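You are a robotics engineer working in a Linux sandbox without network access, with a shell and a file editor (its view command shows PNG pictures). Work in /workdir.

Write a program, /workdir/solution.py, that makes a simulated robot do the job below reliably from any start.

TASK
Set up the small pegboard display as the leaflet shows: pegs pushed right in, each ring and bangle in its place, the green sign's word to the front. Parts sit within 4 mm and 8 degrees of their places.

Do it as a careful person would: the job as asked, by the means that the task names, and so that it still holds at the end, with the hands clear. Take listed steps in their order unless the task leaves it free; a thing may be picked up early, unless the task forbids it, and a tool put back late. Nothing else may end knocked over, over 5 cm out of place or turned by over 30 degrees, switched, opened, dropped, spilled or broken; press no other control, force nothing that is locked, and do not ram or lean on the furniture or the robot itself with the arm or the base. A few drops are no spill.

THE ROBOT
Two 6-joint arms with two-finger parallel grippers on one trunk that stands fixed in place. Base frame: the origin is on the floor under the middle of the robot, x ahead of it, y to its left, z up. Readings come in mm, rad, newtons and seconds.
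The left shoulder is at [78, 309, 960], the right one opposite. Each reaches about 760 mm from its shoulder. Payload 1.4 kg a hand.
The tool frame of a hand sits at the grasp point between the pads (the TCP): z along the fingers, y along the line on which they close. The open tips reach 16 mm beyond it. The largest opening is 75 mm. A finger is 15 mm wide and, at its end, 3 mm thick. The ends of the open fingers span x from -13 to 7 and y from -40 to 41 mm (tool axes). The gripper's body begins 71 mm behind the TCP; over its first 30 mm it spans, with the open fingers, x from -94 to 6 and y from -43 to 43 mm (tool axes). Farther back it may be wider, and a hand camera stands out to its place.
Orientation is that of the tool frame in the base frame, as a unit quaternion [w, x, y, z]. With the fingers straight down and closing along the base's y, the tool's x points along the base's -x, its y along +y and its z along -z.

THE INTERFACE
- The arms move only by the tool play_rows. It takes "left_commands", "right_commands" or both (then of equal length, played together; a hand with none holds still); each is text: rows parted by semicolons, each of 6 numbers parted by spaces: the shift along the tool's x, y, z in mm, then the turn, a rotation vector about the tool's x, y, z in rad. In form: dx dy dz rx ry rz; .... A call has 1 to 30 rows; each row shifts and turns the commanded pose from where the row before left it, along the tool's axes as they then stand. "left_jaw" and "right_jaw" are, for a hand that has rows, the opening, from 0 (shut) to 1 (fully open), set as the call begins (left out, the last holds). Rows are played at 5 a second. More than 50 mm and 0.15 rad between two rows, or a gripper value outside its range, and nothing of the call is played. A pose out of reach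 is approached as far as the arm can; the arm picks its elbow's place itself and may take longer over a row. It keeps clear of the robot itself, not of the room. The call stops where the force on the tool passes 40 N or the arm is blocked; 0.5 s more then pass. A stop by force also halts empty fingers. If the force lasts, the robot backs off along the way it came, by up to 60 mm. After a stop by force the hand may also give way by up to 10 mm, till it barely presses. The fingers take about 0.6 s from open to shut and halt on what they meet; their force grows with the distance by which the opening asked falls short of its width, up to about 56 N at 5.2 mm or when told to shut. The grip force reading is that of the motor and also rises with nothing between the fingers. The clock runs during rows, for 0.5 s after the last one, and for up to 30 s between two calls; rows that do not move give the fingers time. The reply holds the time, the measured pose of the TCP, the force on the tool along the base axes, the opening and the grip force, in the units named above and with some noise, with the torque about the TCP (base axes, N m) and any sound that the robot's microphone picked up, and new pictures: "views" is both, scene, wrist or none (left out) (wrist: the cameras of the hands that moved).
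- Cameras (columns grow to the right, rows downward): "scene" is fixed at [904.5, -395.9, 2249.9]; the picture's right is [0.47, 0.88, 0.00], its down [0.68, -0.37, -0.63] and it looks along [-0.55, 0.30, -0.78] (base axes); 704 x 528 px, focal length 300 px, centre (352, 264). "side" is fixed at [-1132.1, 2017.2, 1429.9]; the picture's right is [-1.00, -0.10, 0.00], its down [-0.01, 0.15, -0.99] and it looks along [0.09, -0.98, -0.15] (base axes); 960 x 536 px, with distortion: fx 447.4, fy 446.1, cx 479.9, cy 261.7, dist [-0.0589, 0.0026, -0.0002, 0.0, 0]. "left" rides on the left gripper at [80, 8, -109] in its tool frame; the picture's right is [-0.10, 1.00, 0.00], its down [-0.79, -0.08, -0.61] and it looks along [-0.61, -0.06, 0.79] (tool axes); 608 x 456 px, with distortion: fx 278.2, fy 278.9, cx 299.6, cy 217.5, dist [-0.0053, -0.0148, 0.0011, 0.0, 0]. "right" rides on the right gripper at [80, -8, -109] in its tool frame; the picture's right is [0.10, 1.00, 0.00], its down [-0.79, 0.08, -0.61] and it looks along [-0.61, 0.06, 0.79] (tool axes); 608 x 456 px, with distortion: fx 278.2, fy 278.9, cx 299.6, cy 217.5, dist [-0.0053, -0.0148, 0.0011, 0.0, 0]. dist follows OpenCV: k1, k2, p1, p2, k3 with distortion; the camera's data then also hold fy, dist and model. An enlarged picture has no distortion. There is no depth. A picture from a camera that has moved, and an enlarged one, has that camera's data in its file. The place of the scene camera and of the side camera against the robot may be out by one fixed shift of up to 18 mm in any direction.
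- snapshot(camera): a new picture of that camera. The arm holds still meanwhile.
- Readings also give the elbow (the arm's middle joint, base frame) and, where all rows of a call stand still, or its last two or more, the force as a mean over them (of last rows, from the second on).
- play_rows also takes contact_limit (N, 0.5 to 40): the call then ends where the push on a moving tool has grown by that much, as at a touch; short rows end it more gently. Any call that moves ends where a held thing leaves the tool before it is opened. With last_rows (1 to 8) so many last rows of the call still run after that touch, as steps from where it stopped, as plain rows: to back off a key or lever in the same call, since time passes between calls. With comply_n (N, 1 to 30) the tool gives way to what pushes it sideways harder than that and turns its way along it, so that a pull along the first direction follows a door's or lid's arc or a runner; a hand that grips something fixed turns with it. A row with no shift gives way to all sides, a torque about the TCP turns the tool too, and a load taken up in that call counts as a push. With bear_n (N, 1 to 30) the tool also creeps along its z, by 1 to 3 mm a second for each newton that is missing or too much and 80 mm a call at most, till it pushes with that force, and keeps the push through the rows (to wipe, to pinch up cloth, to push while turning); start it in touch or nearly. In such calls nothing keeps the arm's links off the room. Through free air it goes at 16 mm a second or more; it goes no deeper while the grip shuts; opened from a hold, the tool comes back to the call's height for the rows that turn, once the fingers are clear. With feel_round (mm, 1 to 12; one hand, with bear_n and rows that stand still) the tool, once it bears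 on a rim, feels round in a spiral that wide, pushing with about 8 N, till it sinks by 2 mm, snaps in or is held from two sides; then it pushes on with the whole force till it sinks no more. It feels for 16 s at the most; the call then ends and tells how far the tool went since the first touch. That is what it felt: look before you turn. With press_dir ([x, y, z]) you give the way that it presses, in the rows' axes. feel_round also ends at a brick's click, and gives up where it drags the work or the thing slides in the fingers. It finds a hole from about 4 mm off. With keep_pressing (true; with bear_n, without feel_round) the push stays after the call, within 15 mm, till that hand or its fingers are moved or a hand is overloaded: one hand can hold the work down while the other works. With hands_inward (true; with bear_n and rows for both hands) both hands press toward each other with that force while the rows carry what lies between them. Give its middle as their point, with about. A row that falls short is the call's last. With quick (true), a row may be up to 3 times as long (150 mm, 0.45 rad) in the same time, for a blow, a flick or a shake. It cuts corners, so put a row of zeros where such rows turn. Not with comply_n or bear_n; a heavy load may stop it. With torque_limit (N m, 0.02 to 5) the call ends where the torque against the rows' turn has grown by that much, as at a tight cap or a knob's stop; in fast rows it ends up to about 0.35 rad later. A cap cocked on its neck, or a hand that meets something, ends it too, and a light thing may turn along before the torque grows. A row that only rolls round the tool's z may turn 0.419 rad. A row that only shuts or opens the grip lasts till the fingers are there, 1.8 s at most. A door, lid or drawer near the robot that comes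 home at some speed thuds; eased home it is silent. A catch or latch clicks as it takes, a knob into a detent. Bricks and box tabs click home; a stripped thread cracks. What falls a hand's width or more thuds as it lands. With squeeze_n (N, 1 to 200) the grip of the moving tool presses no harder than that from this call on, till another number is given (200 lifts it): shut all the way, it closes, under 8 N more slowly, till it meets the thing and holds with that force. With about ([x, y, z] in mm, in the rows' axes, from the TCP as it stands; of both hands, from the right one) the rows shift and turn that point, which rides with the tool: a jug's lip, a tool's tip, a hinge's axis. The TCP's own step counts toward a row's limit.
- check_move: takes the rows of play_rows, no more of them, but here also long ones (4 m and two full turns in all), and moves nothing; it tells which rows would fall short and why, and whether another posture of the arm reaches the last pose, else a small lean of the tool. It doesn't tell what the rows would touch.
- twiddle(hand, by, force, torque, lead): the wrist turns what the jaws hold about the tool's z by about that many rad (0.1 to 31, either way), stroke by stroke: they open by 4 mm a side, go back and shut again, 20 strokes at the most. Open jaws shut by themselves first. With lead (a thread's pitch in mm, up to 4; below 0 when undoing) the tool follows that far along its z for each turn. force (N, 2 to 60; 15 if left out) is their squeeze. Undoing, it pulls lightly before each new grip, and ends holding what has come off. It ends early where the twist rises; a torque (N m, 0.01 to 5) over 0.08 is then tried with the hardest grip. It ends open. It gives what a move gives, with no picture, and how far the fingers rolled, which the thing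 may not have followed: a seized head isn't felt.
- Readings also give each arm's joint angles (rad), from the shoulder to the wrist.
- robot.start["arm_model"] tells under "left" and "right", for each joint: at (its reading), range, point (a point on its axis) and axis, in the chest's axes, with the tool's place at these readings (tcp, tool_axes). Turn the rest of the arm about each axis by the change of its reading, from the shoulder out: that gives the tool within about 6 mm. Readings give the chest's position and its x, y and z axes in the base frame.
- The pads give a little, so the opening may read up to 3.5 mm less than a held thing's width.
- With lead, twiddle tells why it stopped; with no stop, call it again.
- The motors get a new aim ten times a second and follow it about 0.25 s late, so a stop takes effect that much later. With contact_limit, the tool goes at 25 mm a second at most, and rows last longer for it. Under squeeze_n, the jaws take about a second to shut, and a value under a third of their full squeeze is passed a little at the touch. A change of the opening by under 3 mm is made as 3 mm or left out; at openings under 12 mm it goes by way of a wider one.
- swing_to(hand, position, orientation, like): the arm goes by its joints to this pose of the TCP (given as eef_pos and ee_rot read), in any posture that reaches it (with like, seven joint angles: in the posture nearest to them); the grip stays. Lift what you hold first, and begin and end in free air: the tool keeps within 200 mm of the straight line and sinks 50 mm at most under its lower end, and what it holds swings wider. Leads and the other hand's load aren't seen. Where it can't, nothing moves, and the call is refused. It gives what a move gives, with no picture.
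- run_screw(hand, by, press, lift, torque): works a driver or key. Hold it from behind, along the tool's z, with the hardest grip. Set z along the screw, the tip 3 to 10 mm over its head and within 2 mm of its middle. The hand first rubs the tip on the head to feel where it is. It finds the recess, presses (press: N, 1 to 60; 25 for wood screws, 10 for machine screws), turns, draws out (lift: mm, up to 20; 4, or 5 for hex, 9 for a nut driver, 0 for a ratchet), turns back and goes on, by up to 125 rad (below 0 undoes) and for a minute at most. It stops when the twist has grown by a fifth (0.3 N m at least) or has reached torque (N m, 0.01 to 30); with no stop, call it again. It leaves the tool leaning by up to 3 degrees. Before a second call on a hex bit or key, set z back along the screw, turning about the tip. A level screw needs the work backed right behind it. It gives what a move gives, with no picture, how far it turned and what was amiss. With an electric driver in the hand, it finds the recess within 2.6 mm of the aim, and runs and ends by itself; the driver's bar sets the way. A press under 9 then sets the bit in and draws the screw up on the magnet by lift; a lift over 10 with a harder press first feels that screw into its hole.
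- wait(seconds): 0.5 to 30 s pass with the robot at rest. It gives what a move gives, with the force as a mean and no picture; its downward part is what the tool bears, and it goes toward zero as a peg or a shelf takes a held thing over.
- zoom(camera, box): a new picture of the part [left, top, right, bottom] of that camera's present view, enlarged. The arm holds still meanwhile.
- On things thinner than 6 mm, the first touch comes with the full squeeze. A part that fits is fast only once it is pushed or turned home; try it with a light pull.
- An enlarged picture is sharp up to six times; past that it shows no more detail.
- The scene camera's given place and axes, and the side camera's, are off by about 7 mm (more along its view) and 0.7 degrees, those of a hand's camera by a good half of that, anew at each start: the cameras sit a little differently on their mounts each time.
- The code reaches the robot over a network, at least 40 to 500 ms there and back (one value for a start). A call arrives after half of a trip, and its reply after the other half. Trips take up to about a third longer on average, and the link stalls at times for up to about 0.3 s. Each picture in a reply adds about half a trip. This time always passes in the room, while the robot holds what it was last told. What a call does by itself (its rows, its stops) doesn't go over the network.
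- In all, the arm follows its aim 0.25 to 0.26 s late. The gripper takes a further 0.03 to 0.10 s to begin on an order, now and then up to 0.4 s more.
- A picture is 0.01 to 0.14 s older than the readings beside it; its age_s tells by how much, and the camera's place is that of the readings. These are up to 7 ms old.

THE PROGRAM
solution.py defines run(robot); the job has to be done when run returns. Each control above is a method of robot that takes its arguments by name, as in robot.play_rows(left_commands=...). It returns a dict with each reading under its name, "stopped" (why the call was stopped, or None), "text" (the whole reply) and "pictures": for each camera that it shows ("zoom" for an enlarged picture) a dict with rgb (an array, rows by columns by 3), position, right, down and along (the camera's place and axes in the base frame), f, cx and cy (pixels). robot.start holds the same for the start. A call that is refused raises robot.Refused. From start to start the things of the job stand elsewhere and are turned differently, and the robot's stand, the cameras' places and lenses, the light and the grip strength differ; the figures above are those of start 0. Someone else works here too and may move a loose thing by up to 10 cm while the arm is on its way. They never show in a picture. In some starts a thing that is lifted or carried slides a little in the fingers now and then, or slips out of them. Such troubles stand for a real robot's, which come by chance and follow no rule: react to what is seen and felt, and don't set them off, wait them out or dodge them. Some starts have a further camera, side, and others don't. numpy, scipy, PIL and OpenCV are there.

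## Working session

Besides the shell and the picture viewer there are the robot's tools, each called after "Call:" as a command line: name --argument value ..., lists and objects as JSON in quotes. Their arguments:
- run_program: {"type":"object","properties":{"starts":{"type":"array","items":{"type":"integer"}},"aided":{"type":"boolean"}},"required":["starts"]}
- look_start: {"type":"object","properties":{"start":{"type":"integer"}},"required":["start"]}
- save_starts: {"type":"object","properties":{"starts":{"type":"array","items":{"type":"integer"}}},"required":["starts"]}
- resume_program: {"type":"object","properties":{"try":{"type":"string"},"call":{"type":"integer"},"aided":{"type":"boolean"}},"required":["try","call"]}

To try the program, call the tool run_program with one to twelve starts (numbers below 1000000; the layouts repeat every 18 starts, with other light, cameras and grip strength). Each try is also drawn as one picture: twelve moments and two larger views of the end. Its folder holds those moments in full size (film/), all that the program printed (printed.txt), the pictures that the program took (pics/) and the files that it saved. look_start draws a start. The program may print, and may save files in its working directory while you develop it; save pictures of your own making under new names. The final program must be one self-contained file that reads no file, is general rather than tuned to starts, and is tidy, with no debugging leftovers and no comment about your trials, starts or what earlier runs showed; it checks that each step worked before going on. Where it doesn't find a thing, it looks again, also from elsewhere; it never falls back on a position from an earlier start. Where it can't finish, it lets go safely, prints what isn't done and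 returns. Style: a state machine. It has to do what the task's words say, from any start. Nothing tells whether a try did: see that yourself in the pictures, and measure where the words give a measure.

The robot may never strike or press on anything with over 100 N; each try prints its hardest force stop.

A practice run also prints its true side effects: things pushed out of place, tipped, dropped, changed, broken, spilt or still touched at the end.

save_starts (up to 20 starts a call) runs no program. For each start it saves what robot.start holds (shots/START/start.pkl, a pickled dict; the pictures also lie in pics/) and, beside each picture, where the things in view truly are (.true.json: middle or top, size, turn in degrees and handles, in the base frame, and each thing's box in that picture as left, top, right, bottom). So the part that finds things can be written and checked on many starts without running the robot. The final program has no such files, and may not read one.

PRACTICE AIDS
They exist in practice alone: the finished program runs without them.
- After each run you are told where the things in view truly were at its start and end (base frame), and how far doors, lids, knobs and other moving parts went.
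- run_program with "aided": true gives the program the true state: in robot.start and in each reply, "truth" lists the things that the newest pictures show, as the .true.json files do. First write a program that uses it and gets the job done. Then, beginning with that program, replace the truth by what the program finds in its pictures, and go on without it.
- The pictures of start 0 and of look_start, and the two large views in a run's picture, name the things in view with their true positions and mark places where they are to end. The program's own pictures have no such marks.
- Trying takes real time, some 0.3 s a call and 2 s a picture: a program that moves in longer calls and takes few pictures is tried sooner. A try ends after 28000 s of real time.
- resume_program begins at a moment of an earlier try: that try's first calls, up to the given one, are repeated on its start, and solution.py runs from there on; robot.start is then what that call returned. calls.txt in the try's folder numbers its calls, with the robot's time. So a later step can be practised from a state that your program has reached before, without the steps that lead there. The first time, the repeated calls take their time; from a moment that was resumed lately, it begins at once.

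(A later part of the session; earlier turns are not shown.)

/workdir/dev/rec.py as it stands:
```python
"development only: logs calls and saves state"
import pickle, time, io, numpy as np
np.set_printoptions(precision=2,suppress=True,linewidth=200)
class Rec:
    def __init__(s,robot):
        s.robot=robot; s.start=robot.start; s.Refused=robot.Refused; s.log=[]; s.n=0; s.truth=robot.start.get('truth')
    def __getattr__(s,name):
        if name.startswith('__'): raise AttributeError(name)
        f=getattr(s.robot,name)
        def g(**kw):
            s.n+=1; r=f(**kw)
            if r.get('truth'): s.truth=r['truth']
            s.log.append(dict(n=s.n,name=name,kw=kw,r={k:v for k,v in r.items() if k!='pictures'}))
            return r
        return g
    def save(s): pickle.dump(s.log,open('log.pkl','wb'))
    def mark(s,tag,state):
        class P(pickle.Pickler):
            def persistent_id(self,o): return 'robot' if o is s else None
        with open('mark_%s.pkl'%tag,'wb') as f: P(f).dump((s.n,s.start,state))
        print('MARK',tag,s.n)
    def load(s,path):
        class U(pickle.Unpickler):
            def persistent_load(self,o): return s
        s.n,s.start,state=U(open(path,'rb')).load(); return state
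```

```bash
cd /workdir; sed -n 1,300p dev/plan.py
```

```text
from find import *
#BEGIN


# ---------------------------------------------------------------- the things on the bench

SEAT = shift(8.25, 0, 106.5)
PEG_HOLES = [(3, 0), (3, 2), (2, 4), (0, 0), (0, 2), (0, 4)]
BANGLE_HOLES = {"orange": (0, 0), "teal": (0, 2), "pink": (0, 4), "purple": (2, 4)}
LYING = turn("y", 90)
SHELF_PLACE = shift(-35.5, 45, -44)
RECESSES = [shift(0, y, 29.5) for y in (36, -36)]
RING_PLACE = shift(z=10.0)
SIGN_PLACE = shift(z=127.5)


def peg_place(hole):
    return pose(p=HOLES[hole]) @ shift(x=-30.5) @ LYING


def bangle_place(colour):
    return pose(p=HOLES[BANGLE_HOLES[colour]]) @ shift(-35.5, 0, -24) @ LYING


class Thing:
    """A part of the kit. It rides on its carrier, which is an arm or another thing, or lies on the bench."""

    def __init__(self, kind, T):
        self.kind, self.carrier, self.local = kind, None, T
        self.shape, self.colour = KINDS[kind][:2]
        self.family = "bangle" if self.shape is BANGLE else kind
        self.grip = None

    @property
    def pose(self):
        return self.local if self.carrier is None else self.carrier.pose @ self.local

    @property
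    def holder(self):
        return self.carrier if isinstance(self.carrier, Arm) else None

    def put(self, T, carrier=None):
        self.carrier, self.local = carrier, T if carrier is None else inv(carrier.pose) @ T

    def solids(self, T=None):
        T = self.pose if T is None else T
        slices = {"peg": [(0, 7.2, 39), (-35, 9, 4)], "cone": [(-14, 14, 10), (5, 11.6, 9), (19, 6.5, 5)]}
        if self.kind in slices:
            return [Can(T @ shift(z=z), (r, r, h)) for z, r, h in slices[self.kind]]
        return [(Can if isinstance(self.shape, Turned) else Box)(T, self.shape.half)]

    def balls(self, T=None):
        T = self.pose if T is None else T
        return Box(T, self.shape.half).balls(max(self.shape.half.min(), self.shape.half.max() / 7, 9.0))

    def likes(self):
        """Turns that leave the thing as it is."""
        if isinstance(self.shape, Turned):
            return np.array([turn("z", a) for a in range(0, 360, 15)])
        return np.array([FLAT, turn("z", 180)] if self.kind in ("board", "shelf") else [FLAT])


class Clutter:
    """Unknown things beside the mat: a flat-topped mound, steep-sided or sloping, over a mask of the bench."""
    ORIGIN = np.array([100.0, -700.0])
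    GRID = ground(100, 1100, -700, 700, 4.0, TABLE)

    def __init__(self, mask, height, slope):
        inside, outside = (cv2.distanceTransform(np.uint8(m), cv2.DIST_L2, 5) * 4 for m in (mask, ~mask))
        self.away, self.top, self.slope = np.minimum(outside, 1e3) - inside, TABLE + height, np.radians(slope)
        self.low, self.high = np.array([0, -2e3, 0]), np.array([2e3, 2e3, self.top])

    def distance(self, points):
        cell = np.clip(((points[..., :2] - self.ORIGIN) / 4).round().astype(int), 0, np.array(self.away.shape) - 1)
        side = self.away[cell[..., 0], cell[..., 1]] * np.sin(self.slope) + (points[..., 2] - TABLE) * np.cos(self.slope)
        return np.maximum(side, points[..., 2] - self.top)


class Bench:
    """What is known of the work place."""

    def __init__(self, things, views):
        self.things = things
        self.foot, self.board, self.shelf, self.sign = (self.all(k)[0] for k in ("foot", "board", "shelf", "sign"))
        B = self.board.pose
        self.rack = Box(moved(turn("z", yaw_of(B)), [*apply(B, [0, 0, -100])[:2], TABLE + 20]), (44, 63, 21))
        self.cradle = self.cradle_under([peg.pose for peg in self.all("peg")])
        mat = votes(matted, Clutter.GRID, views, self.screens()) > 0.3
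        for solid in self.solids(clutter=False):
            mat |= solid.distance(Clutter.GRID + 8 * UP) < (22 if solid.half.max() > 60 else 12)
        rest = cv2.morphologyEx(np.uint8(~mat), cv2.MORPH_OPEN, np.ones((4, 4), np.uint8)) > 0
        behind = Clutter.GRID[..., 0] > self.foot.pose[0, 3] + 70
        self.clutter = [Clutter(rest, 28, 90), Clutter(rest & behind, 230, 65)]

    @staticmethod
    def cradle_under(pegs):
        axis = unit(np.median([T[:3, 2] for T in pegs], 0) * [1, 1, 0])
        frame = turn("z", np.degrees(np.arctan2(axis[1], axis[0])))
        places = apply(inv(frame), [T[:3, 3] for T in pegs])
        middle = [np.median(places[:, 0]) - 4, (places[:, 1].min() + places[:, 1].max()) / 2, TABLE + 8]
        return Box(frame @ pose(p=middle), (22, max(np.ptp(places[:, 1]) / 2 + 24, 115), 8))

    def all(self, family):
        return [t for t in self.things if t.family == family]

    def riders(self, thing):
        """The thing with all that rides on it."""
        return [thing] + [r for t in self.things if t.carrier is thing for r in self.riders(t)]

    def solids(self, *without, clutter=True):
        """All obstacles but for some things, their riders and what the hands hold."""
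        skip = [r for t in list(without) + [t for t in self.things if t.holder] for r in self.riders(t)]
        found = [s for t in self.things if t not in skip for s in t.solids()]
        return found + [self.rack, self.cradle] + (self.clutter if clutter else [])

    def screens(self, *without, size=60):
        """The robot's platform and the boxes of the things from some size on, which may hide something from a camera."""
        halves = {"cone": (6.5, 6.5, 22), "peg": (10.5, 10.5, 40)}
        return TRUNK[:1] + [Box(t.pose, halves.get(t.kind, t.shape.half - 1))
                            for t in self.things if t not in without and t.shape.half.max() > size]


# ---------------------------------------------------------------- ways to hold the things

FINGER = np.array([(6, -71), (6, 16), (-7, 16), (-21, -10), (-40, -34), (-63, -52)], float)


def section(pitch, depth):
    """Of a leaning finger: the height over the TCP and the extent of its cut at a depth above its lowest point."""
    x, _, z = apply(hand(0, pitch), np.insert(FINGER, 1, 0, axis=1)).T
    low = int(np.argmin(z))
    back = np.interp(z[low] + depth, z[low::-1], x[low::-1])
    front = np.interp(z[low] + depth, z[low:], x[low:])
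    return z[low] + depth, max(back, x[low] - 16), front


class Grip:
    """A pose of the tool in a thing's frame, the opening to come with, the width to expect, and a cost."""

    def __init__(self, T, opening, width, cost=0.0, picks=True, places=True):
        self.pose, self.opening, self.width, self.cost = T, opening, width, cost
        self.picks, self.places = picks, places


def pinch(point, heading, pitch, depth):
    """The tool pose whose pads are centred on a point and reach by the depth below it."""
    height, back, front = section(pitch, depth)
    return pose(p=point) @ turn("z", heading) @ shift(-(back + front) / 2, 0, -height) @ hand(0, pitch)


def slot_depth(pitch):
    """How deep a leaning finger goes into the foot's slot before it comes near the walls."""
    return max(d for d in np.arange(3, 10, 0.25) if np.ptp(section(pitch, d)[1:]) < 15.2)


GRIPS = {
    "foot": [Grip(pinch((8.25, y, 17), h, p, slot_depth(p)), 34, 19.3, 0.6 + abs(p - 30) / 60)
             for y in (-140.3, 140.3) for h in (0, 180) for p in (0, 15, 30, 45, 52)]
    + [Grip(pinch((x, y, 11), h, p, 9), width + 12, width, abs(y) / 200 + abs(p - 30) / 60)
       for x, width in ((-31.8, 61.4), (40.1, 44.8)) for y in (0, -50, 50, -95, 95) for h in (-90, 90) for p in (15, 30, 45)],
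    "board": [Grip(shift(0, y, 103.5) @ hand(-90, p), 50, 18, (y / 35) ** 2 + abs(p - 45) / 40)
              for y, p in [(y, p) for y in (0, 12, 24, 36) for p in (30, 40, 48, 55)] + [(24, 62), (36, 62), (46, 69)]],
    "sign": [Grip(pinch((0, y * np.sign(h), 10), h, p, 12), 48, 31.5, abs(y) / 60 + abs(p - 35) / 50)
             for y in (0, -22, -44) for h in (-90, 90) for p in (0, 20, 35, 45, 52)],
    "shelf": [Grip(pinch((0, y, 1), -90, p, 6.5), 64, 50, abs(y) / 100 + abs(p - 20) / 60, places=False)
              for y in (0, -45, 45) for p in (-15, 0, 20, 40)]
    + [Grip(shift(-8, 0, 0) @ hand(h, 90, r) @ shift(z=-8), 34, 17, abs(h) / 50, picks=False)
       for h in (0, -15, 15, -30, 30, -45, 45) for r in (-90, 90)]
    + [Grip(shift(-4, 63, 0) @ hand(h, 90, r) @ shift(z=-10), 34, 17, 1.0, picks=False)
       for h in (-75, -55, -35) for r in (-90, 90)],
    "peg": [Grip(inv(LYING) @ pinch((31.5, 0, 0), 0, p, 7), 22, 9.8, abs(p) / 25, places=False)
            for p in (-20, -10, 0, 10, 20, 30, 40)]
    + [Grip(shift(z=-34.5) @ turn("y", a) @ shift(z=-8), 30, 18, abs(a + 22) / 50, picks=False) for a in (-10, -21, -32, -43, -54)],
    "cone": [Grip(pinch((0, 0, -14.5), 0, p, 4.5), 40, 28, abs(abs(p) - 36) / 100) for p in (-42, -39, -36, -30, -20, 15, 30, 44)],
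    "ring": [Grip(pinch((0, 0, 0), 0, p, 3.2), 36, 22.7, abs(p - 25) / 40) for p in (-12, 0, 15, 25, 35, 45)],
    "bangle": [Grip(pinch((0, y, 0), 0, p, 5), 22, 6, abs(p - 15) / 50) for y in (-34, 34) for p in (-15, 0, 15, 30, 42)],
}
ABOVE = [(0, 0, 24), (0, 0, 58)]
BACK = [(30, 0, 0), (48, 0, 22)]


class Station:
    """Where a thing lies or is to go: its poses, and the shifts by which it leaves them, the nearest first.

    The empty hand leaves by the hovers: each goes back along the fingers, toward the robot, and up.
    A thing that is put in aslant also passes through a tilt."""

    def __init__(self, poses, way, hovers=ABOVE, costs=0.0, tilt=None):
        self.poses, self.way, self.hovers = np.reshape(poses, (-1, 4, 4)), np.array(way, float), hovers
        self.costs, self.tilts = costs + np.zeros(len(self.poses)), [] if tilt is None else [tilt]

    def stops(self, tool):
        """All poses through which a tool passes, its pose at the station first."""
        return np.array([tool, *self.backed(tool)] + [T @ tool for T in [pose(p=d) for d in self.way] + self.tilts])

    def backed(self, tool):
        """Tool poses drawn back from the thing."""
        poses = np.array([tool] * len(self.hovers))
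        for T, (back, near, up) in zip(poses, self.hovers):
            T[..., :3, 3] += [-near, 0, up] - back * T[..., :3, 2]
        return poses


def lying(thing, T=None):
    """The station from which a thing is picked up."""
    T = thing.pose if T is None else T
    if thing.kind == "peg":
        return Station(moved(turn("z", np.degrees(np.arctan2(T[1, 2], T[0, 2]))) @ LYING, T[:3, 3]), [20 * UP, 55 * UP])
    if thing.kind == "board":
        return Station(T @ thing.likes(), [42 * UP, 52 * UP], [(0, 0, 34), (0, 10, 50)])
    return Station(T @ thing.likes(), [20 * UP, 60 * UP])


def destination(thing, T, board):
    """The station of a thing's place T in a display whose board has the given pose."""
    front, up = -board[:3, 0], board[:3, 2]
    if thing.kind == "board":
        tilt = T @ shift(z=-82) @ turn("x", -3) @ turn("y", -10) @ shift(z=117) @ inv(T)
        return Station(T, [38 * up, 50 * up + 25 * front], [(0, 0, 32), (10, 20, 42)], tilt=tilt)
    if thing.kind == "sign":
        tilt = T @ shift(z=-6) @ turn("y", -10) @ shift(z=22) @ inv(T)
        return Station(T, [18 * up, 26 * up + 20 * front], [(0, 0, 20), (10, 6, 30)], tilt=tilt)
    poses, costs = T @ thing.likes(), 0.0
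    if thing.kind == "ring":
        return Station(poses, [26 * UP, 45 * UP], [(0, 0, 24), (0, 0, 45)])
    if thing.family == "bangle":
        poses = np.vstack([poses, poses @ turn("x", 180)])
    if thing.kind == "shelf":
        # A level hand is hard to come by, so the shelf may come down with its front edge a little higher.
        tilts, edge = np.array([0, 3, 6]), pose(board[:3, :3], T[:3, 3] - 25 * front)
        poses, costs = np.vstack([edge @ turn("y", a) @ inv(edge) @ poses for a in tilts]), np.repeat(tilts / 10, 2)
    way = {"peg": [(22, 0), (36, 14)], "shelf": [(0, 14), (14, 45)], "cone": [(0, 9), (32, 11)],
           "bangle": [(0, 9), (52, 10)]}[thing.family]
    return Station(poses, [a * front + b * up for a, b in way], BACK, costs)


def source(bench, thing):
    """The station from which a thing is taken, and the grips for that."""
    if thing.carrier is None:
        return lying(thing), [g for g in GRIPS[thing.family] if g.picks]
    return destination(thing, thing.pose, bench.board.pose), [g for g in GRIPS[thing.family] if g.places]


def stretch(q):
    """Cost of a nearly straight elbow, with which small moves turn out badly."""
    return 3 * np.maximum(1.0 - q[..., 2], 0)


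def rate(arm, grips, station, solids):
    """Cost of each grip (rows) at each pose of a station (columns); infinite where it cannot be used."""
    tools = station.poses[None] @ np.array([g.pose for g in grips])[:, None]
    costs = np.full(tools.shape[:2], np.inf)
    index = np.argwhere(arm.room(arm.solve(tools)) > 0.03)
    if not len(index):
        return costs
    tools = tools[tuple(index.T)]
    q = arm.solve(station.stops(tools))
    room = arm.room(q).min(0)
    good = (room > 0.02) & (np.abs(q - q[0]).max((0, 2)) < 0.75)
    for opening in {g.opening for g in grips}:
        chosen = good & (np.array([g.opening for g in grips])[index[:, 0]] == opening)
        if chosen.any():
            free = arm.clearance(q[:, chosen], solids, opening, np.zeros((0, 4)))
            tight = 2.5 / np.maximum(free[0] + 1.5, 0.1) + 4 / np.maximum(free[1:].min(0) + 1.5, 0.1)
            cost = 0.08 / room[chosen] + tight + 0.15 * np.abs(q[0, chosen, 5]) + stretch(q[0, chosen])
            costs[tuple(index[chosen].T)] = np.where(free.min(0) > 0.5, cost, np.inf)
    return costs + station.costs + np.array([g.cost for g in grips])[:, None]


# ---------------------------------------------------------------- from hand to hand

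def ball_gap(a, r, b, s):
    """Least distance between two sets of spheres (..., n, 3)."""
    square = (a ** 2).sum(-1)[..., None] + (b ** 2).sum(-1)[..., None, :] - 2 * a @ np.swapaxes(b, -1, -2)
    return (np.sqrt(np.maximum(square, 0)) - r[:, None] - s).min((-1, -2))


def hands_gap(gap, other_gap, other):
    """Least distance between two hands with these openings; other is the second one's pose in the first one's frame."""
    a, b = hand_balls(gap), hand_balls(other_gap)
    return ball_gap(a[:, :3], a[:, 3], apply(other, b[:, :3]), b[:, 3])


def easy_postures(arm):
    """Joint angles with much room that have the tool over the middle of the bench."""
    q = np.random.default_rng(0).uniform(LOW + 0.25, HIGH - 0.25, (600000, 6)) * [0.6, 1, 1, 1, 1, 1]
    p = forward(arm.base, q)[:, :3, 3]
    return q[np.all((p > [250, -170, 860]) & (p < [480, 170, 1080]), 1) & (arm.room(q) > 0.2)]


def meeting(giver, first, second, thing, solids):
    """The best way for the other hand to take a thing by the second grip: cost, the giver's posture, the grip's pose."""
    taker, best = giver.other, (np.inf, None, None)
    mine, theirs = hand_balls(first.opening), hand_balls(second.opening)
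    postures = giver.postures
    tools = forward(giver.base, postures)
    for like in thing.likes()[::2 if thing.kind == "peg" else 1]:
        rel = inv(first.pose) @ like @ second.pose
        moments = [(first.width, second.opening, rel @ shift(z=-d)) for d in (0, 12, 25, 55)]
        moments += [(first.opening, second.width, shift(z=d) @ rel) for d in (0, 12, 25, 55)]
```

```bash
cd /workdir; sed -n 300,560p dev/plan.py; cat dev/dbg.py; cat tmp/dry.py
```

```text
        moments += [(first.opening, second.width, shift(z=d) @ rel) for d in (0, 12, 25, 55)]
        apart = min(hands_gap(*moment) for moment in moments)
        if apart < 2.5:
            continue
        stops = np.array([tools @ rel, tools @ rel @ shift(z=-55)])
        q = taker.solve(stops)
        room = np.minimum(taker.room(q).min(0), giver.room(giver.solve(tools @ shift(z=-55))))
        cost = 0.15 / np.maximum(room, 1e-3) + 8 / apart + (tools[:, 2, 3] - 860) / 300 + np.abs(tools[:, 0, 3] - 380) / 300
        order = np.argsort(cost)[:150]
        order = order[(room[order] > 0.1) & (cost[order] < best[0])]
        if not len(order):
            continue
        load = thing.balls(inv(first.pose))
        free = np.minimum(giver.clearance(postures[order], solids, first.opening, load),
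                          taker.clearance(q[:, order], solids, second.opening, load[:0]).min(0))
        a, r = arm_balls(giver.base, postures[order], mine)
        b, s = arm_balls(taker.base, q[0, order], theirs)
        free = np.minimum(free, np.minimum(ball_gap(a[:, :10], r[:10], b, s), ball_gap(a, r, b[:, :10], s[:10])) - 15)
        if np.any(free > 22):
            k = order[np.argmax(free > 22)]
            best = (cost[k], postures[k], like @ second.pose)
    return best


# ---------------------------------------------------------------- planning a transfer

class Transfer:
    """Ways to bring a thing to a station: directly, from hand to hand, or by setting it down in between.

    The solids are those of the moment; later are those that will be there when it goes on from a rest."""

    def __init__(self, bench, arms, thing, goal, later=None):
        self.bench, self.arms, self.thing, self.goal = bench, arms, thing, goal
        self.solids = bench.solids(thing)
        self.later = self.solids if later is None else later
        self.known = {}

    def placing(self, arm, grips):
        return np.where([[g.places] for g in grips], rate(arm, grips, self.goal, self.later), np.inf)

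    def handing(self, arm, grip):
        """The best handover to a grip that places the thing: cost, the giver's posture, the taker's grip."""
        seconds = [g for g in GRIPS[self.thing.family] if not g.picks]
        if arm not in self.known:
            self.known[arm] = self.placing(arm.other, seconds).min(1) if seconds else []
        costs, best = self.known[arm], (np.inf, None, None)
        for k in np.argsort(costs):
            if costs[k] + 1.5 < best[0]:
                cost, posture, T = meeting(arm, grip, seconds[k], self.thing, self.later)
                if cost + costs[k] < best[0]:
                    best = (cost + costs[k], posture, Grip(T, seconds[k].opening, seconds[k].width))
        return best

    def onward(self, arm, grips, spent):
        """Cost of finishing from each grip without setting the thing down; hopeless ones are left out."""
        costs = self.placing(arm, grips).min(1)
        for k in np.argsort(spent):
            if np.isinf(costs[k]) and spent[k] + 3 < np.min(spent + costs):
                costs[k] = self.handing(arm, grips[k])[0] + 1
        return costs

    def rests(self, keep_out=None):
        """A station of free places to set the thing down, each with the cost of going on from there."""
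        thing, bench = self.thing, self.bench
        spots = free_spots(thing, self.solids + self.later + (keep_out or []), bench.foot.pose)
        if not spots:
            raise Trouble("there is no free place for the %s" % thing.kind)
        stations = [lying(thing, T) for T in spots]
        station = Station([s.poses for s in stations], stations[0].way, stations[0].hovers)
        grips, costs = [g for g in GRIPS[thing.family] if g.picks], np.full(len(spots), np.inf)
        for arm in self.arms:
            picks = rate(arm, grips, station, self.later).reshape(len(grips), len(spots), -1).min(2)
            costs = np.minimum(costs, (picks + np.minimum(self.onward(arm, grips, picks.min(1)), 12)[:, None]).min(0))
        station.costs += np.repeat(costs, len(stations[0].poses))
        return station

    def pick(self, rests=None):
        """The best first grip: cost, arm, grip and the number of the thing's pose; toward rests if they are given."""
        (start, grips), best = source(self.bench, self.thing), (np.inf, None, None, None)
        for arm in self.arms:
            picks = rate(arm, grips, start, self.solids)
            spent = picks.min(1)
            if np.isinf(spent.min()):
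                continue
            costs = spent + (self.onward(arm, grips, spent) if rests is None else rate(arm, grips, rests, self.solids).min(1))
            k = int(np.argmin(costs))
            if costs[k] < best[0]:
                best = (costs[k], arm, grips[k], int(picks[k].argmin()))
        return best


def free_spots(thing, solids, foot):
    """Poses on the free mat, spread over the part of the bench that the arms reach."""
    way, height = KINDS[thing.kind][3][0]
    height = 9.0 if thing.kind == "peg" else height
    yaws = {"sign": (90, 65, 115, 0, 180), "shelf": (90, 45, 135, 0), "peg": (0,)}.get(thing.kind, (0,))
    grid = ground(230, 720, -460, 480, 14.0, TABLE + height).reshape(-1, 3)
    spots = []
    for yaw in yaws:
        balls = thing.balls(turn("z", yaw) @ way)
        free = least_distance(grid[:, None] + balls[:, :3], balls[:, 3], solids)
        ahead = Box(foot @ shift(x=-160), (110, 130, 100)).distance(grid) < 0
        cost = np.where(free > 9, 40 / np.maximum(free, 1) + ahead + np.linalg.norm(grid - thing.pose[:3, 3], axis=1) / 500, np.inf)
        for _ in range(40 // len(yaws)):
            k = int(np.argmin(cost))
            if np.isinf(cost[k]):
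                break
            spots.append(moved(turn("z", yaw) @ way, grid[k]))
            cost[np.linalg.norm(grid - grid[k], axis=1) < 40] = np.inf
    return spots


# ---------------------------------------------------------------- where the foot has to stand

RIM = np.array([(x, y, 0) for x in np.linspace(-62.5, 62.5, 9) for y in np.linspace(-150, 150, 21)
                if abs(x) > 62 or abs(y) > 149])


def spot_of(T):
    return np.array([T[0, 3], T[1, 3], yaw_of(T)])


def standing(spots):
    """Poses of the foot at spots (x, y, yaw in degrees)."""
    x, y, a = np.moveaxis(np.asarray(spots, float), -1, 0)
    c, s, o = np.cos(np.radians(a)), np.sin(np.radians(a)), 0 * a
    return np.stack([c, -s, o, x, s, c, o, y, o, o, o + 1, o + TABLE + 17, o, o, o, o + 1], -1).reshape(a.shape + (4, 4))


def sweep(a, b):
    """Spots on the straight way from a to b, both included."""
    return np.linspace(a, b, int(max(np.linalg.norm((b - a)[:2]) / 8, abs(b[2] - a[2]) / 3)) + 2)


def display(bench, F):
    """The things in the leaflet's order, each with its place when the foot stands at F."""
    B = F @ SEAT
    return ([(bench.board, B)] + [(peg, B @ peg_place(hole)) for peg, hole in zip(bench.all("peg"), PEG_HOLES)]
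            + [(bench.shelf, B @ SHELF_PLACE)]
            + [(cone, B @ SHELF_PLACE @ T) for cone, T in zip(bench.all("cone"), RECESSES)]
            + [(t, B @ bangle_place(t.kind)) for t in bench.all("bangle")] + [(bench.sign, B @ SIGN_PLACE)])


def board_grips(bench, arm):
    """The grips by which the board can be lifted from its rack."""
    costs = rate(arm, GRIPS["board"], lying(bench.board), []).min(1)
    return [g for g, cost in zip(GRIPS["board"], costs) if np.isfinite(cost)]


def awkwardness(bench, arms, F):
    """The highest cost of mounting any of the parts when the foot stands at F."""
    solids, worst = bench.foot.solids(F) + [bench.rack, bench.cradle] + bench.clutter, 0.0
    for thing, T in display(bench, F):
        grips = board_grips(bench, arms[0]) if thing is bench.board else [g for g in GRIPS[thing.family] if g.places]
        station = destination(thing, T, F @ SEAT)
        worst = max(worst, min(rate(arm, grips, station, solids).min() for arm in arms))
        solids += thing.solids(T)
        if np.isinf(worst):
            break
    return worst


def reach_costs(bench, arms, spots):
    """For many spots of the foot: how near sign, board, cone and shelf are to the limits of the arms' reach."""
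    total = np.zeros(len(spots))
    for thing, T, grips, users in ((bench.sign, SEAT @ SIGN_PLACE, GRIPS["sign"], arms[:1]),
                                   (bench.board, SEAT, board_grips(bench, arms[0]), arms[:1]),
                                   (bench.all("cone")[0], SEAT @ SHELF_PLACE @ RECESSES[1], GRIPS["cone"][:2], arms[:1]),
                                   (bench.shelf, SEAT @ SHELF_PLACE, [g for g in GRIPS["shelf"] if g.places], arms)):
        station, left = destination(thing, T, SEAT), np.isfinite(total)
        tools = station.poses[None] @ np.array([g.pose for g in grips])[:, None]
        stops = standing(spots[left])[:, None, None, None] @ station.stops(tools)[[0, 1, -2, -1]]
        costs = []
        for arm in users:
            q = arm.solve(stops)
            room = slack(q - arm.offset).min(1) - 0.04
            cost = 0.12 / np.abs(room) + stretch(q[:, 0]) + station.costs + np.array([[g.cost] for g in grips])
            costs.append(np.where(room > 0, cost, np.inf).min((1, 2), initial=np.inf))
        total[left] += np.min(costs, 0)
    return total


def in_the_way(bench, gaps, margin, moved_off):
    """Cost of clearing each of many ways of the foot; gaps tells their distances from a list of solids."""
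    fixed = gaps([bench.rack, bench.cradle] + bench.clutter[:1] + bench.board.solids())
    cost = np.where(fixed > margin - 4, 6 / np.maximum(fixed, 1), np.inf)
    blockers = {}
    for thing in bench.things:
        if thing.kind not in ("foot", "board") and thing not in moved_off:
            gap = gaps(thing.solids())
            blockers[thing] = gap < margin
            cost += np.where(gap < margin, {"sign": 2.5, "shelf": 2.0, "peg": 4.0}.get(thing.kind, 1.2), 0.3 * (gap < 20))
    return cost, blockers


def slide_gaps(start, goals):
    """Gives the least distances of straight slides from the start to each goal from some solids."""
    spots = start + (goals - start)[:, None] * np.linspace(0.15, 1, 7)[:, None]
    T = standing(spots)
    points = (RIM @ np.swapaxes(T[..., :3, :3], -1, -2) + T[..., None, :3, 3] - 11 * UP).reshape(len(goals), -1, 3)
    return lambda solids: least_distance(points, np.zeros(points.shape[1]), solids)


def foot_plan(bench, arms):
    """Spots through which to slide the foot, and the things that have to be moved off first."""
    here = spot_of(bench.foot.pose)
    corners, blocking = [here], []
    if abs(here[2]) > 75:
        centres = np.array([(x, y, here[2]) for x in np.arange(500, 650, 6.0) for y in here[1] + np.arange(-150, 151, 10.0)])
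        middles, slides = standing(centres)[:, None, :3, 3] - 11 * UP, slide_gaps(here, centres)
        cost, blockers = in_the_way(bench, lambda solids: np.minimum(slides(solids), np.min(
            [s.distance(middles)[:, 0] for s in solids], 0) - np.hypot(62.5, 150)), 12, [])
        cost += np.linalg.norm(centres[:, :2] - here[:2], axis=1) / 150 + np.abs(centres[:, 0] - 560) / 60
        k = int(np.argmin(cost))
        if np.isinf(cost[k]):
            raise Trouble("there is no room to turn the foot round")
        blocking = [t for t in blockers if blockers[t][k]]
        corners += [centres[k], np.r_[centres[k, :2], 20.0]]
    start = corners[-1]
    goals = np.array([(x, y, a) for x in np.arange(460, 650, 8.0) for y in start[1] + np.arange(-120, 121, 15.0)
                      for a in np.arange(-4, 37, 4.0)])
    cost = reach_costs(bench, arms, goals) + np.linalg.norm((goals - start) / [150, 150, 60], axis=1)
    goals, cost = goals[np.isfinite(cost)], cost[np.isfinite(cost)]
    extra, blockers = in_the_way(bench, slide_gaps(start, goals), 10, blocking)
    best = (np.inf, None)
    for k in np.argsort(cost + extra)[:40]:
        if cost[k] + extra[k] + 1.4 < best[0]:
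            best = min(best, (cost[k] + extra[k] + awkwardness(bench, arms, standing(goals[k])), k), key=lambda b: b[0])
    if best[1] is None:
        raise Trouble("there is no place for the foot at which the arms reach all of the display")
    return corners + [goals[best[1]]], blocking + [t for t in blockers if blockers[t][best[1]]]


def stroke(bench, arms, way):
    """The arm and grip that slide the foot farthest along a way of spots, and how many of the spots that takes."""
    solids, grips, feet = bench.solids(bench.foot), GRIPS["foot"], standing(way)
    best = (np.inf, None, None, 0)
    for arm in arms:
        starts = rate(arm, grips, Station(feet[0], [0 * UP]), solids)[:, 0]
        for grip, cost in zip(grips, starts):
            if np.isinf(cost):
                continue
            tools = feet @ grip.pose
            q = arm.solve(np.array([tools, shift(z=26) @ tools]))
            room = arm.room(q).min(0)
            good = (room > 0.04) & (arm.clearance(q, solids, grip.opening).min(0) > 4)
            good[1:] &= np.abs(np.diff(q[0], axis=0)).max(1) < 0.25
            n = int(np.argmin(np.r_[good, False]))
            if n > 1:
                cost += 0.08 / room[:n].min() + (2 + 5 * (1 - n / len(way))) * (n < len(way))
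                best = min(best, (cost, arm, grip, n), key=lambda b: b[0])
    return best[1:]
"development only: logs, marks and resumes"
import sys,os,time,pickle,traceback,json,glob; sys.path.insert(0,'/workdir/tmp')
import core,see,find,plan,act,job
from job import *
from rec import Rec
G=type('G',(),dict(E=None,robot=None,job=None,t0=time.time(),pic=0,stop=None,fits=[]))
SAVE_SIGHTS=True
Arm.routes=0; Arm.synchronous=True; Goal.placed=False; Goal.picks=0; Job.viewer=None
NAME={'foot':'display foot','board':'small pegboard','shelf':'ring shelf','peg':'display peg','cone':'ring cone','ring':'wide band ring','bangle':'resin bangle','sign':'header sign'}
def _lost(s,thing): Trouble.__init__(s,'the %s is not where it was'%getattr(thing,'kind','?')); s.thing=thing
Lost.__init__=_lost
def P(*a):
    with open('log.txt','a') as f: print('[%d]'%G.robot.n,*a,file=f)
def truth_of(thing,T=None):
    T=thing.pose if T is None else T
    c=[t for t in (G.robot.truth or []) if t['name']==NAME[thing.family] and 'centre' in t]
    if not c or G.E is None: return None
    p=apply(G.E,T[:3,3]); t=min(c,key=lambda t:np.linalg.norm(p-t['centre']))
    return t,p-t['centre']
def align(bench):
    src=[];dst=[]; G.E=np.eye(4)
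    f=truth_of(bench.foot)
    if f is None: G.E=None; return
    G.E=pose(p=-f[1])
    for it in range(3):
        src=[];dst=[]
        for th in bench.things:
            r=truth_of(th)
            if r is not None and np.linalg.norm(r[1])<(16,6,3)[it] and th.kind!='board': src.append(th.pose[:3,3]); dst.append(r[0]['centre'])
        if len(src)<3: return
        src=np.array(src);dst=np.array(dst); a=src-src.mean(0); b=dst-dst.mean(0)
        R=turn('z',np.degrees(np.arctan2((a[:,0]*b[:,1]-a[:,1]*b[:,0]).sum(),(a[:,:2]*b[:,:2]).sum())))
        G.E=pose(p=dst.mean(0)*[1,1,0])@R@pose(p=-src.mean(0)*[1,1,0])
    P('aligned',len(src),np.abs(apply(G.E,src)-dst).max(0))
_fit=see.fit
def fit_(*a,**k):
    f=_fit(*a,**k); G.fits=G.fits[-8:]+[(f,a)]; return f
act.fit=sys.modules['find'].fit=fit_
_sight=act.sight
def sight_(bench,thing,views,*a,**k):
    T0=thing.pose; G.fits=[]; ok=_sight(bench,thing,views,*a,**k); f,args=min(G.fits,key=lambda x:np.abs(x[0].pose-thing.pose).sum()); r=truth_of(thing,f.pose); v=views[-1]
    fr=thing.holder.pose if thing.holder else np.eye(4)
    d=fr[:3,:3].T@(f.pose[:3,3]-T0[:3,3]); w=np.degrees(fr[:3,:3].T@log(f.pose[:3,:3]@T0[:3,:3].T))
    P('  sight',thing.kind,'held' if thing.holder else '','' if ok else 'FAILED','sup %.2f n %d'%(f.support,f.seen),'d',d.round(1),w.round(1),'' if r is None else 'err %s'%r[1].round(1))
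    if not hasattr(v,'im'): v.im=v.rgb[...,::-1].copy(); v.no=G.robot.n
    p,px,n,b=outline(args[0],f.pose,v,args[6] if len(args)>6 else ())
    for u in px: cv2.circle(v.im,(int(u[0]*8),int(u[1]*8)),8,(0,0,255) if thing.holder else (0,255,0),-1,cv2.LINE_AA,3)
    cv2.imwrite('s%04d.jpg'%v.no,v.im)
    if SAVE_SIGHTS:
        import copy,types
        w=copy.copy(v); w.arm=types.SimpleNamespace(grey=v.arm.grey,name=v.arm.name); w.blurs={}; del w.im
        w.rgb=cv2.imencode('.png',v.rgb,[cv2.IMWRITE_PNG_COMPRESSION,1])[1]; w.open=cv2.imencode('.png',v.open)[1]
        os.makedirs('sights',exist_ok=True)
        pickle.dump(dict(view=w,kind=thing.kind,args=args[:3]+(None,)+args[4:],pose=f.pose,held=bool(thing.holder),truth=r and r[0],E=G.E),open('sights/%d_%s.pkl'%(v.no,thing.kind),'wb'))
    return ok
act.sight=job.sight=sight_
_entered=act.entered
def entered_(peg,view,d):
    r=_entered(peg,view,d); P('  entered',d,r,apply(inv(G.job.goal.place),apply(peg.pose,(0,0,39)))-[0,0,21.5]); return r
act.entered=entered_
_wiggle=act.wiggle
def wiggle_(arm,*a,**k):
    _wiggle(arm,*a,**k); g=G.job.goal
    if g.thing.kind=='peg': P('  wiggle %.1f'%a[3],apply(inv(g.place),apply(g.thing.pose,(0,0,39)))-[0,0,21.5])
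act.wiggle=wiggle_
_settle=Arm.settle
def settle_(s,*a,**k):
    n=G.robot.n; r=_settle(s,*a,**k); P('  settle %.2f in %d'%(r,G.robot.n-n)); return r
Arm.settle=settle_
_take=Arm.take
def take_(s,r):
    x=[l for l in r['text'].split('\n') if l.strip() and not l.startswith(('clock','left_','right_','chest','head','truth')) and 'joints allow' not in l]
    if r['stopped'] or x: P('  !',s.name,r['stopped'],' '.join(x)[:300])
    return _take(s,r)
Arm.take=take_
_grip=Arm.grip
def grip_(s,gap,*a,**k):
    _grip(s,gap,*a,**k)
    if gap==0: P('  grip',s.name,s.gap)
Arm.grip=grip_
def statics(j): return (j.bench.clutter+[a.postures for a in j.arms]) if j.bench else []
def mark(j,state):
    if j.bench is None: return
    st=statics(j)
    if not os.path.exists('static.pkl'): pickle.dump((st,G.robot.start),open('static.pkl','wb'))
    class Pk(pickle.Pickler):
        def persistent_id(s,o):
            if o is G.robot: return 'robot'
            for k,x in enumerate(st):
                if o is x: return k
    for a in j.arms: a.reply=None
    os.makedirs('marks',exist_ok=True)
    f='marks/%d.pkl'%G.robot.n
    if not os.path.exists(f): Pk(open(f,'wb')).dump((j,state,G.E))
def unmark(folder,call,robot=None):
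    st,start=pickle.load(open(folder+'/static.pkl','rb'))
    class U(pickle.Unpickler):
        def persistent_load(s,o): return robot if o=='robot' else st[o]
    j,state,E=U(open('%s/marks/%d.pkl'%(folder,call),'rb')).load()
    for t in j.bench.things: t.shape=KINDS[t.kind][0]
    return j,state,E,start
_enter=Job.enter
def enter_(j,state):
    mark(j,state); t=time.process_time()
    if G.stop and G.stop(j,state): return None
    P(state.name,j.step.thing.kind if j.step else '','%.0fs'%(time.time()-G.t0))
    n=_enter(j,state)
    if n is State.RECOVER: P('  TROUBLE',j.trouble,[f.name for f in traceback.extract_tb(j.trouble.__traceback__)][1:]); j.trouble.__traceback__=None
    if state is State.SURVEY and j.bench: align(j.bench); P('foot',spot_of(j.bench.foot.pose))
    th=j.step.thing if j.step else None
    if state is State.PICK and th.holder: P('  by',th.holder.name,[g.pose.round(3).tolist() for g in GRIPS[th.family]].index(th.grip.pose.round(3).tolist()))
    if state is State.CHECK: P('  misfit %.1f mm %.1f deg'%j.step.misfit(),(inv(j.step.host.pose)@th.pose-j.step.local)[:3,3])
    if state is State.SLIDE: P('  foot',spot_of(j.bench.foot.pose),'goal',j.course[-1])
    return n
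Job.enter=enter_
def begin(robot,stop=None):
    G.robot=Rec(robot); G.stop=stop; G.job=Job(G.robot)
    try: G.job.run()
    finally: G.robot.save()
def resume(robot,folder,call,stop=None,before=None):
    G.robot=Rec(robot); G.stop=stop
    G.job,state,G.E,G.robot.start=unmark('/workdir/runs/'+folder,call,G.robot); G.robot.n=call
    if before: state=before(G.job) or state
    try: G.job.run(state)
    finally: G.robot.save()
"dry run: ideal fake robot, perfect perception"
from ow import *
import job,act,core,traceback
from job import *
def send(s,commands,**o):
    COUNT[0]+=1
    commands=np.clip(commands,LOW+.004,HIGH-.004)
    s.rows(commands); q=commands[-1]; before=s.read
    r=q-s.bias-s.effort(q)/STIFFNESS; d=r-s.read; s.read=s.read+np.sign(d)*np.maximum(np.abs(d)-BAND,0)
    s.way=np.clip(s.way+(s.read-before)/.003,-1,1)
    if 'jaw' in o: s.gap=o['jaw']
    return True
COUNT=[0,0]
Arm.send=send
def pic(arm,points=None): COUNT[1]+=1
for m in(job,act): m.picture=pic; m.sight=lambda *a,**k:True
def holds(arm,grip): arm.gap=grip.width; return True
job.holds=act.holds=holds
act.entered=lambda *a:True
class J(Job):
    def __init__(s,L):
        s.bench,s.arms,_=world(L); s.steps=leaflet(s.bench)
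        s.step = s.goal = s.like = s.meeting = s.viewer = s.trouble = s.missing = None
        s.course, s.aside, s.prepared, s.slides = None, None, False, 0
        s.exits={a:[] for a in s.arms}; s.log=[]
        for a in s.arms: a.read=a.to_read(parked(a)); a.command=forward(a.stand,a.read)
    def enter(s,state):
        t=time.time()
        try: n=getattr(s,state.name.lower())()
        except Trouble as e:
            s.log.append('TROUBLE %s %s: %s @%s'%(state.name,s.step.thing.kind,e,[f.name for f in traceback.extract_tb(e.__traceback__)][1:])); pickle.dump((s.__dict__,state),open('dry%d.pkl'%L,'wb'))
            th=s.step.thing
            if s.aside is not None or state in(State.PREPARE,State.SLIDE): return None
            for a in s.arms: unload(a); s.exits[a]=[]; a.read=a.to_read(parked(a)); a.command=forward(a.stand,a.read)
            th.put(s.step.place,s.step.host); s.step.done=True; return State.CHOOSE
        th=s.step.thing if s.step else None
        if state is State.PICK and th.holder: s.log.append('| %s%s:%s%d'%('~' if s.aside is not None else '',th.kind,th.holder.name[0],GRIPS[th.family].index(th.grip)))
        if state is State.HAND_OVER: s.log.append('>')
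        if state is State.SLIDE: s.log.append('slide%s'%spot_of(s.bench.foot.pose).round().tolist())
        if state is State.PLACE and not s.goal.final: s.log.append('rest%s'%th.pose[:2,3].round().astype(int).tolist())
        if time.time()-t>8: s.log.append('(%s %.0fs)'%(state.name,time.time()-t))
        if len(s.log)>150: return None
        return n
for L in map(int,sys.argv[1:]):
    t0=time.time(); COUNT[:]=0,0; j=J(L)
    try: j.run(State.PREPARE)
    except Exception: traceback.print_exc()
    print('L%d'%L,' '.join(j.log).replace('TROUBLE','\n   TROUBLE'),COUNT,'%.0fs'%(time.time()-t0),flush=True)
```

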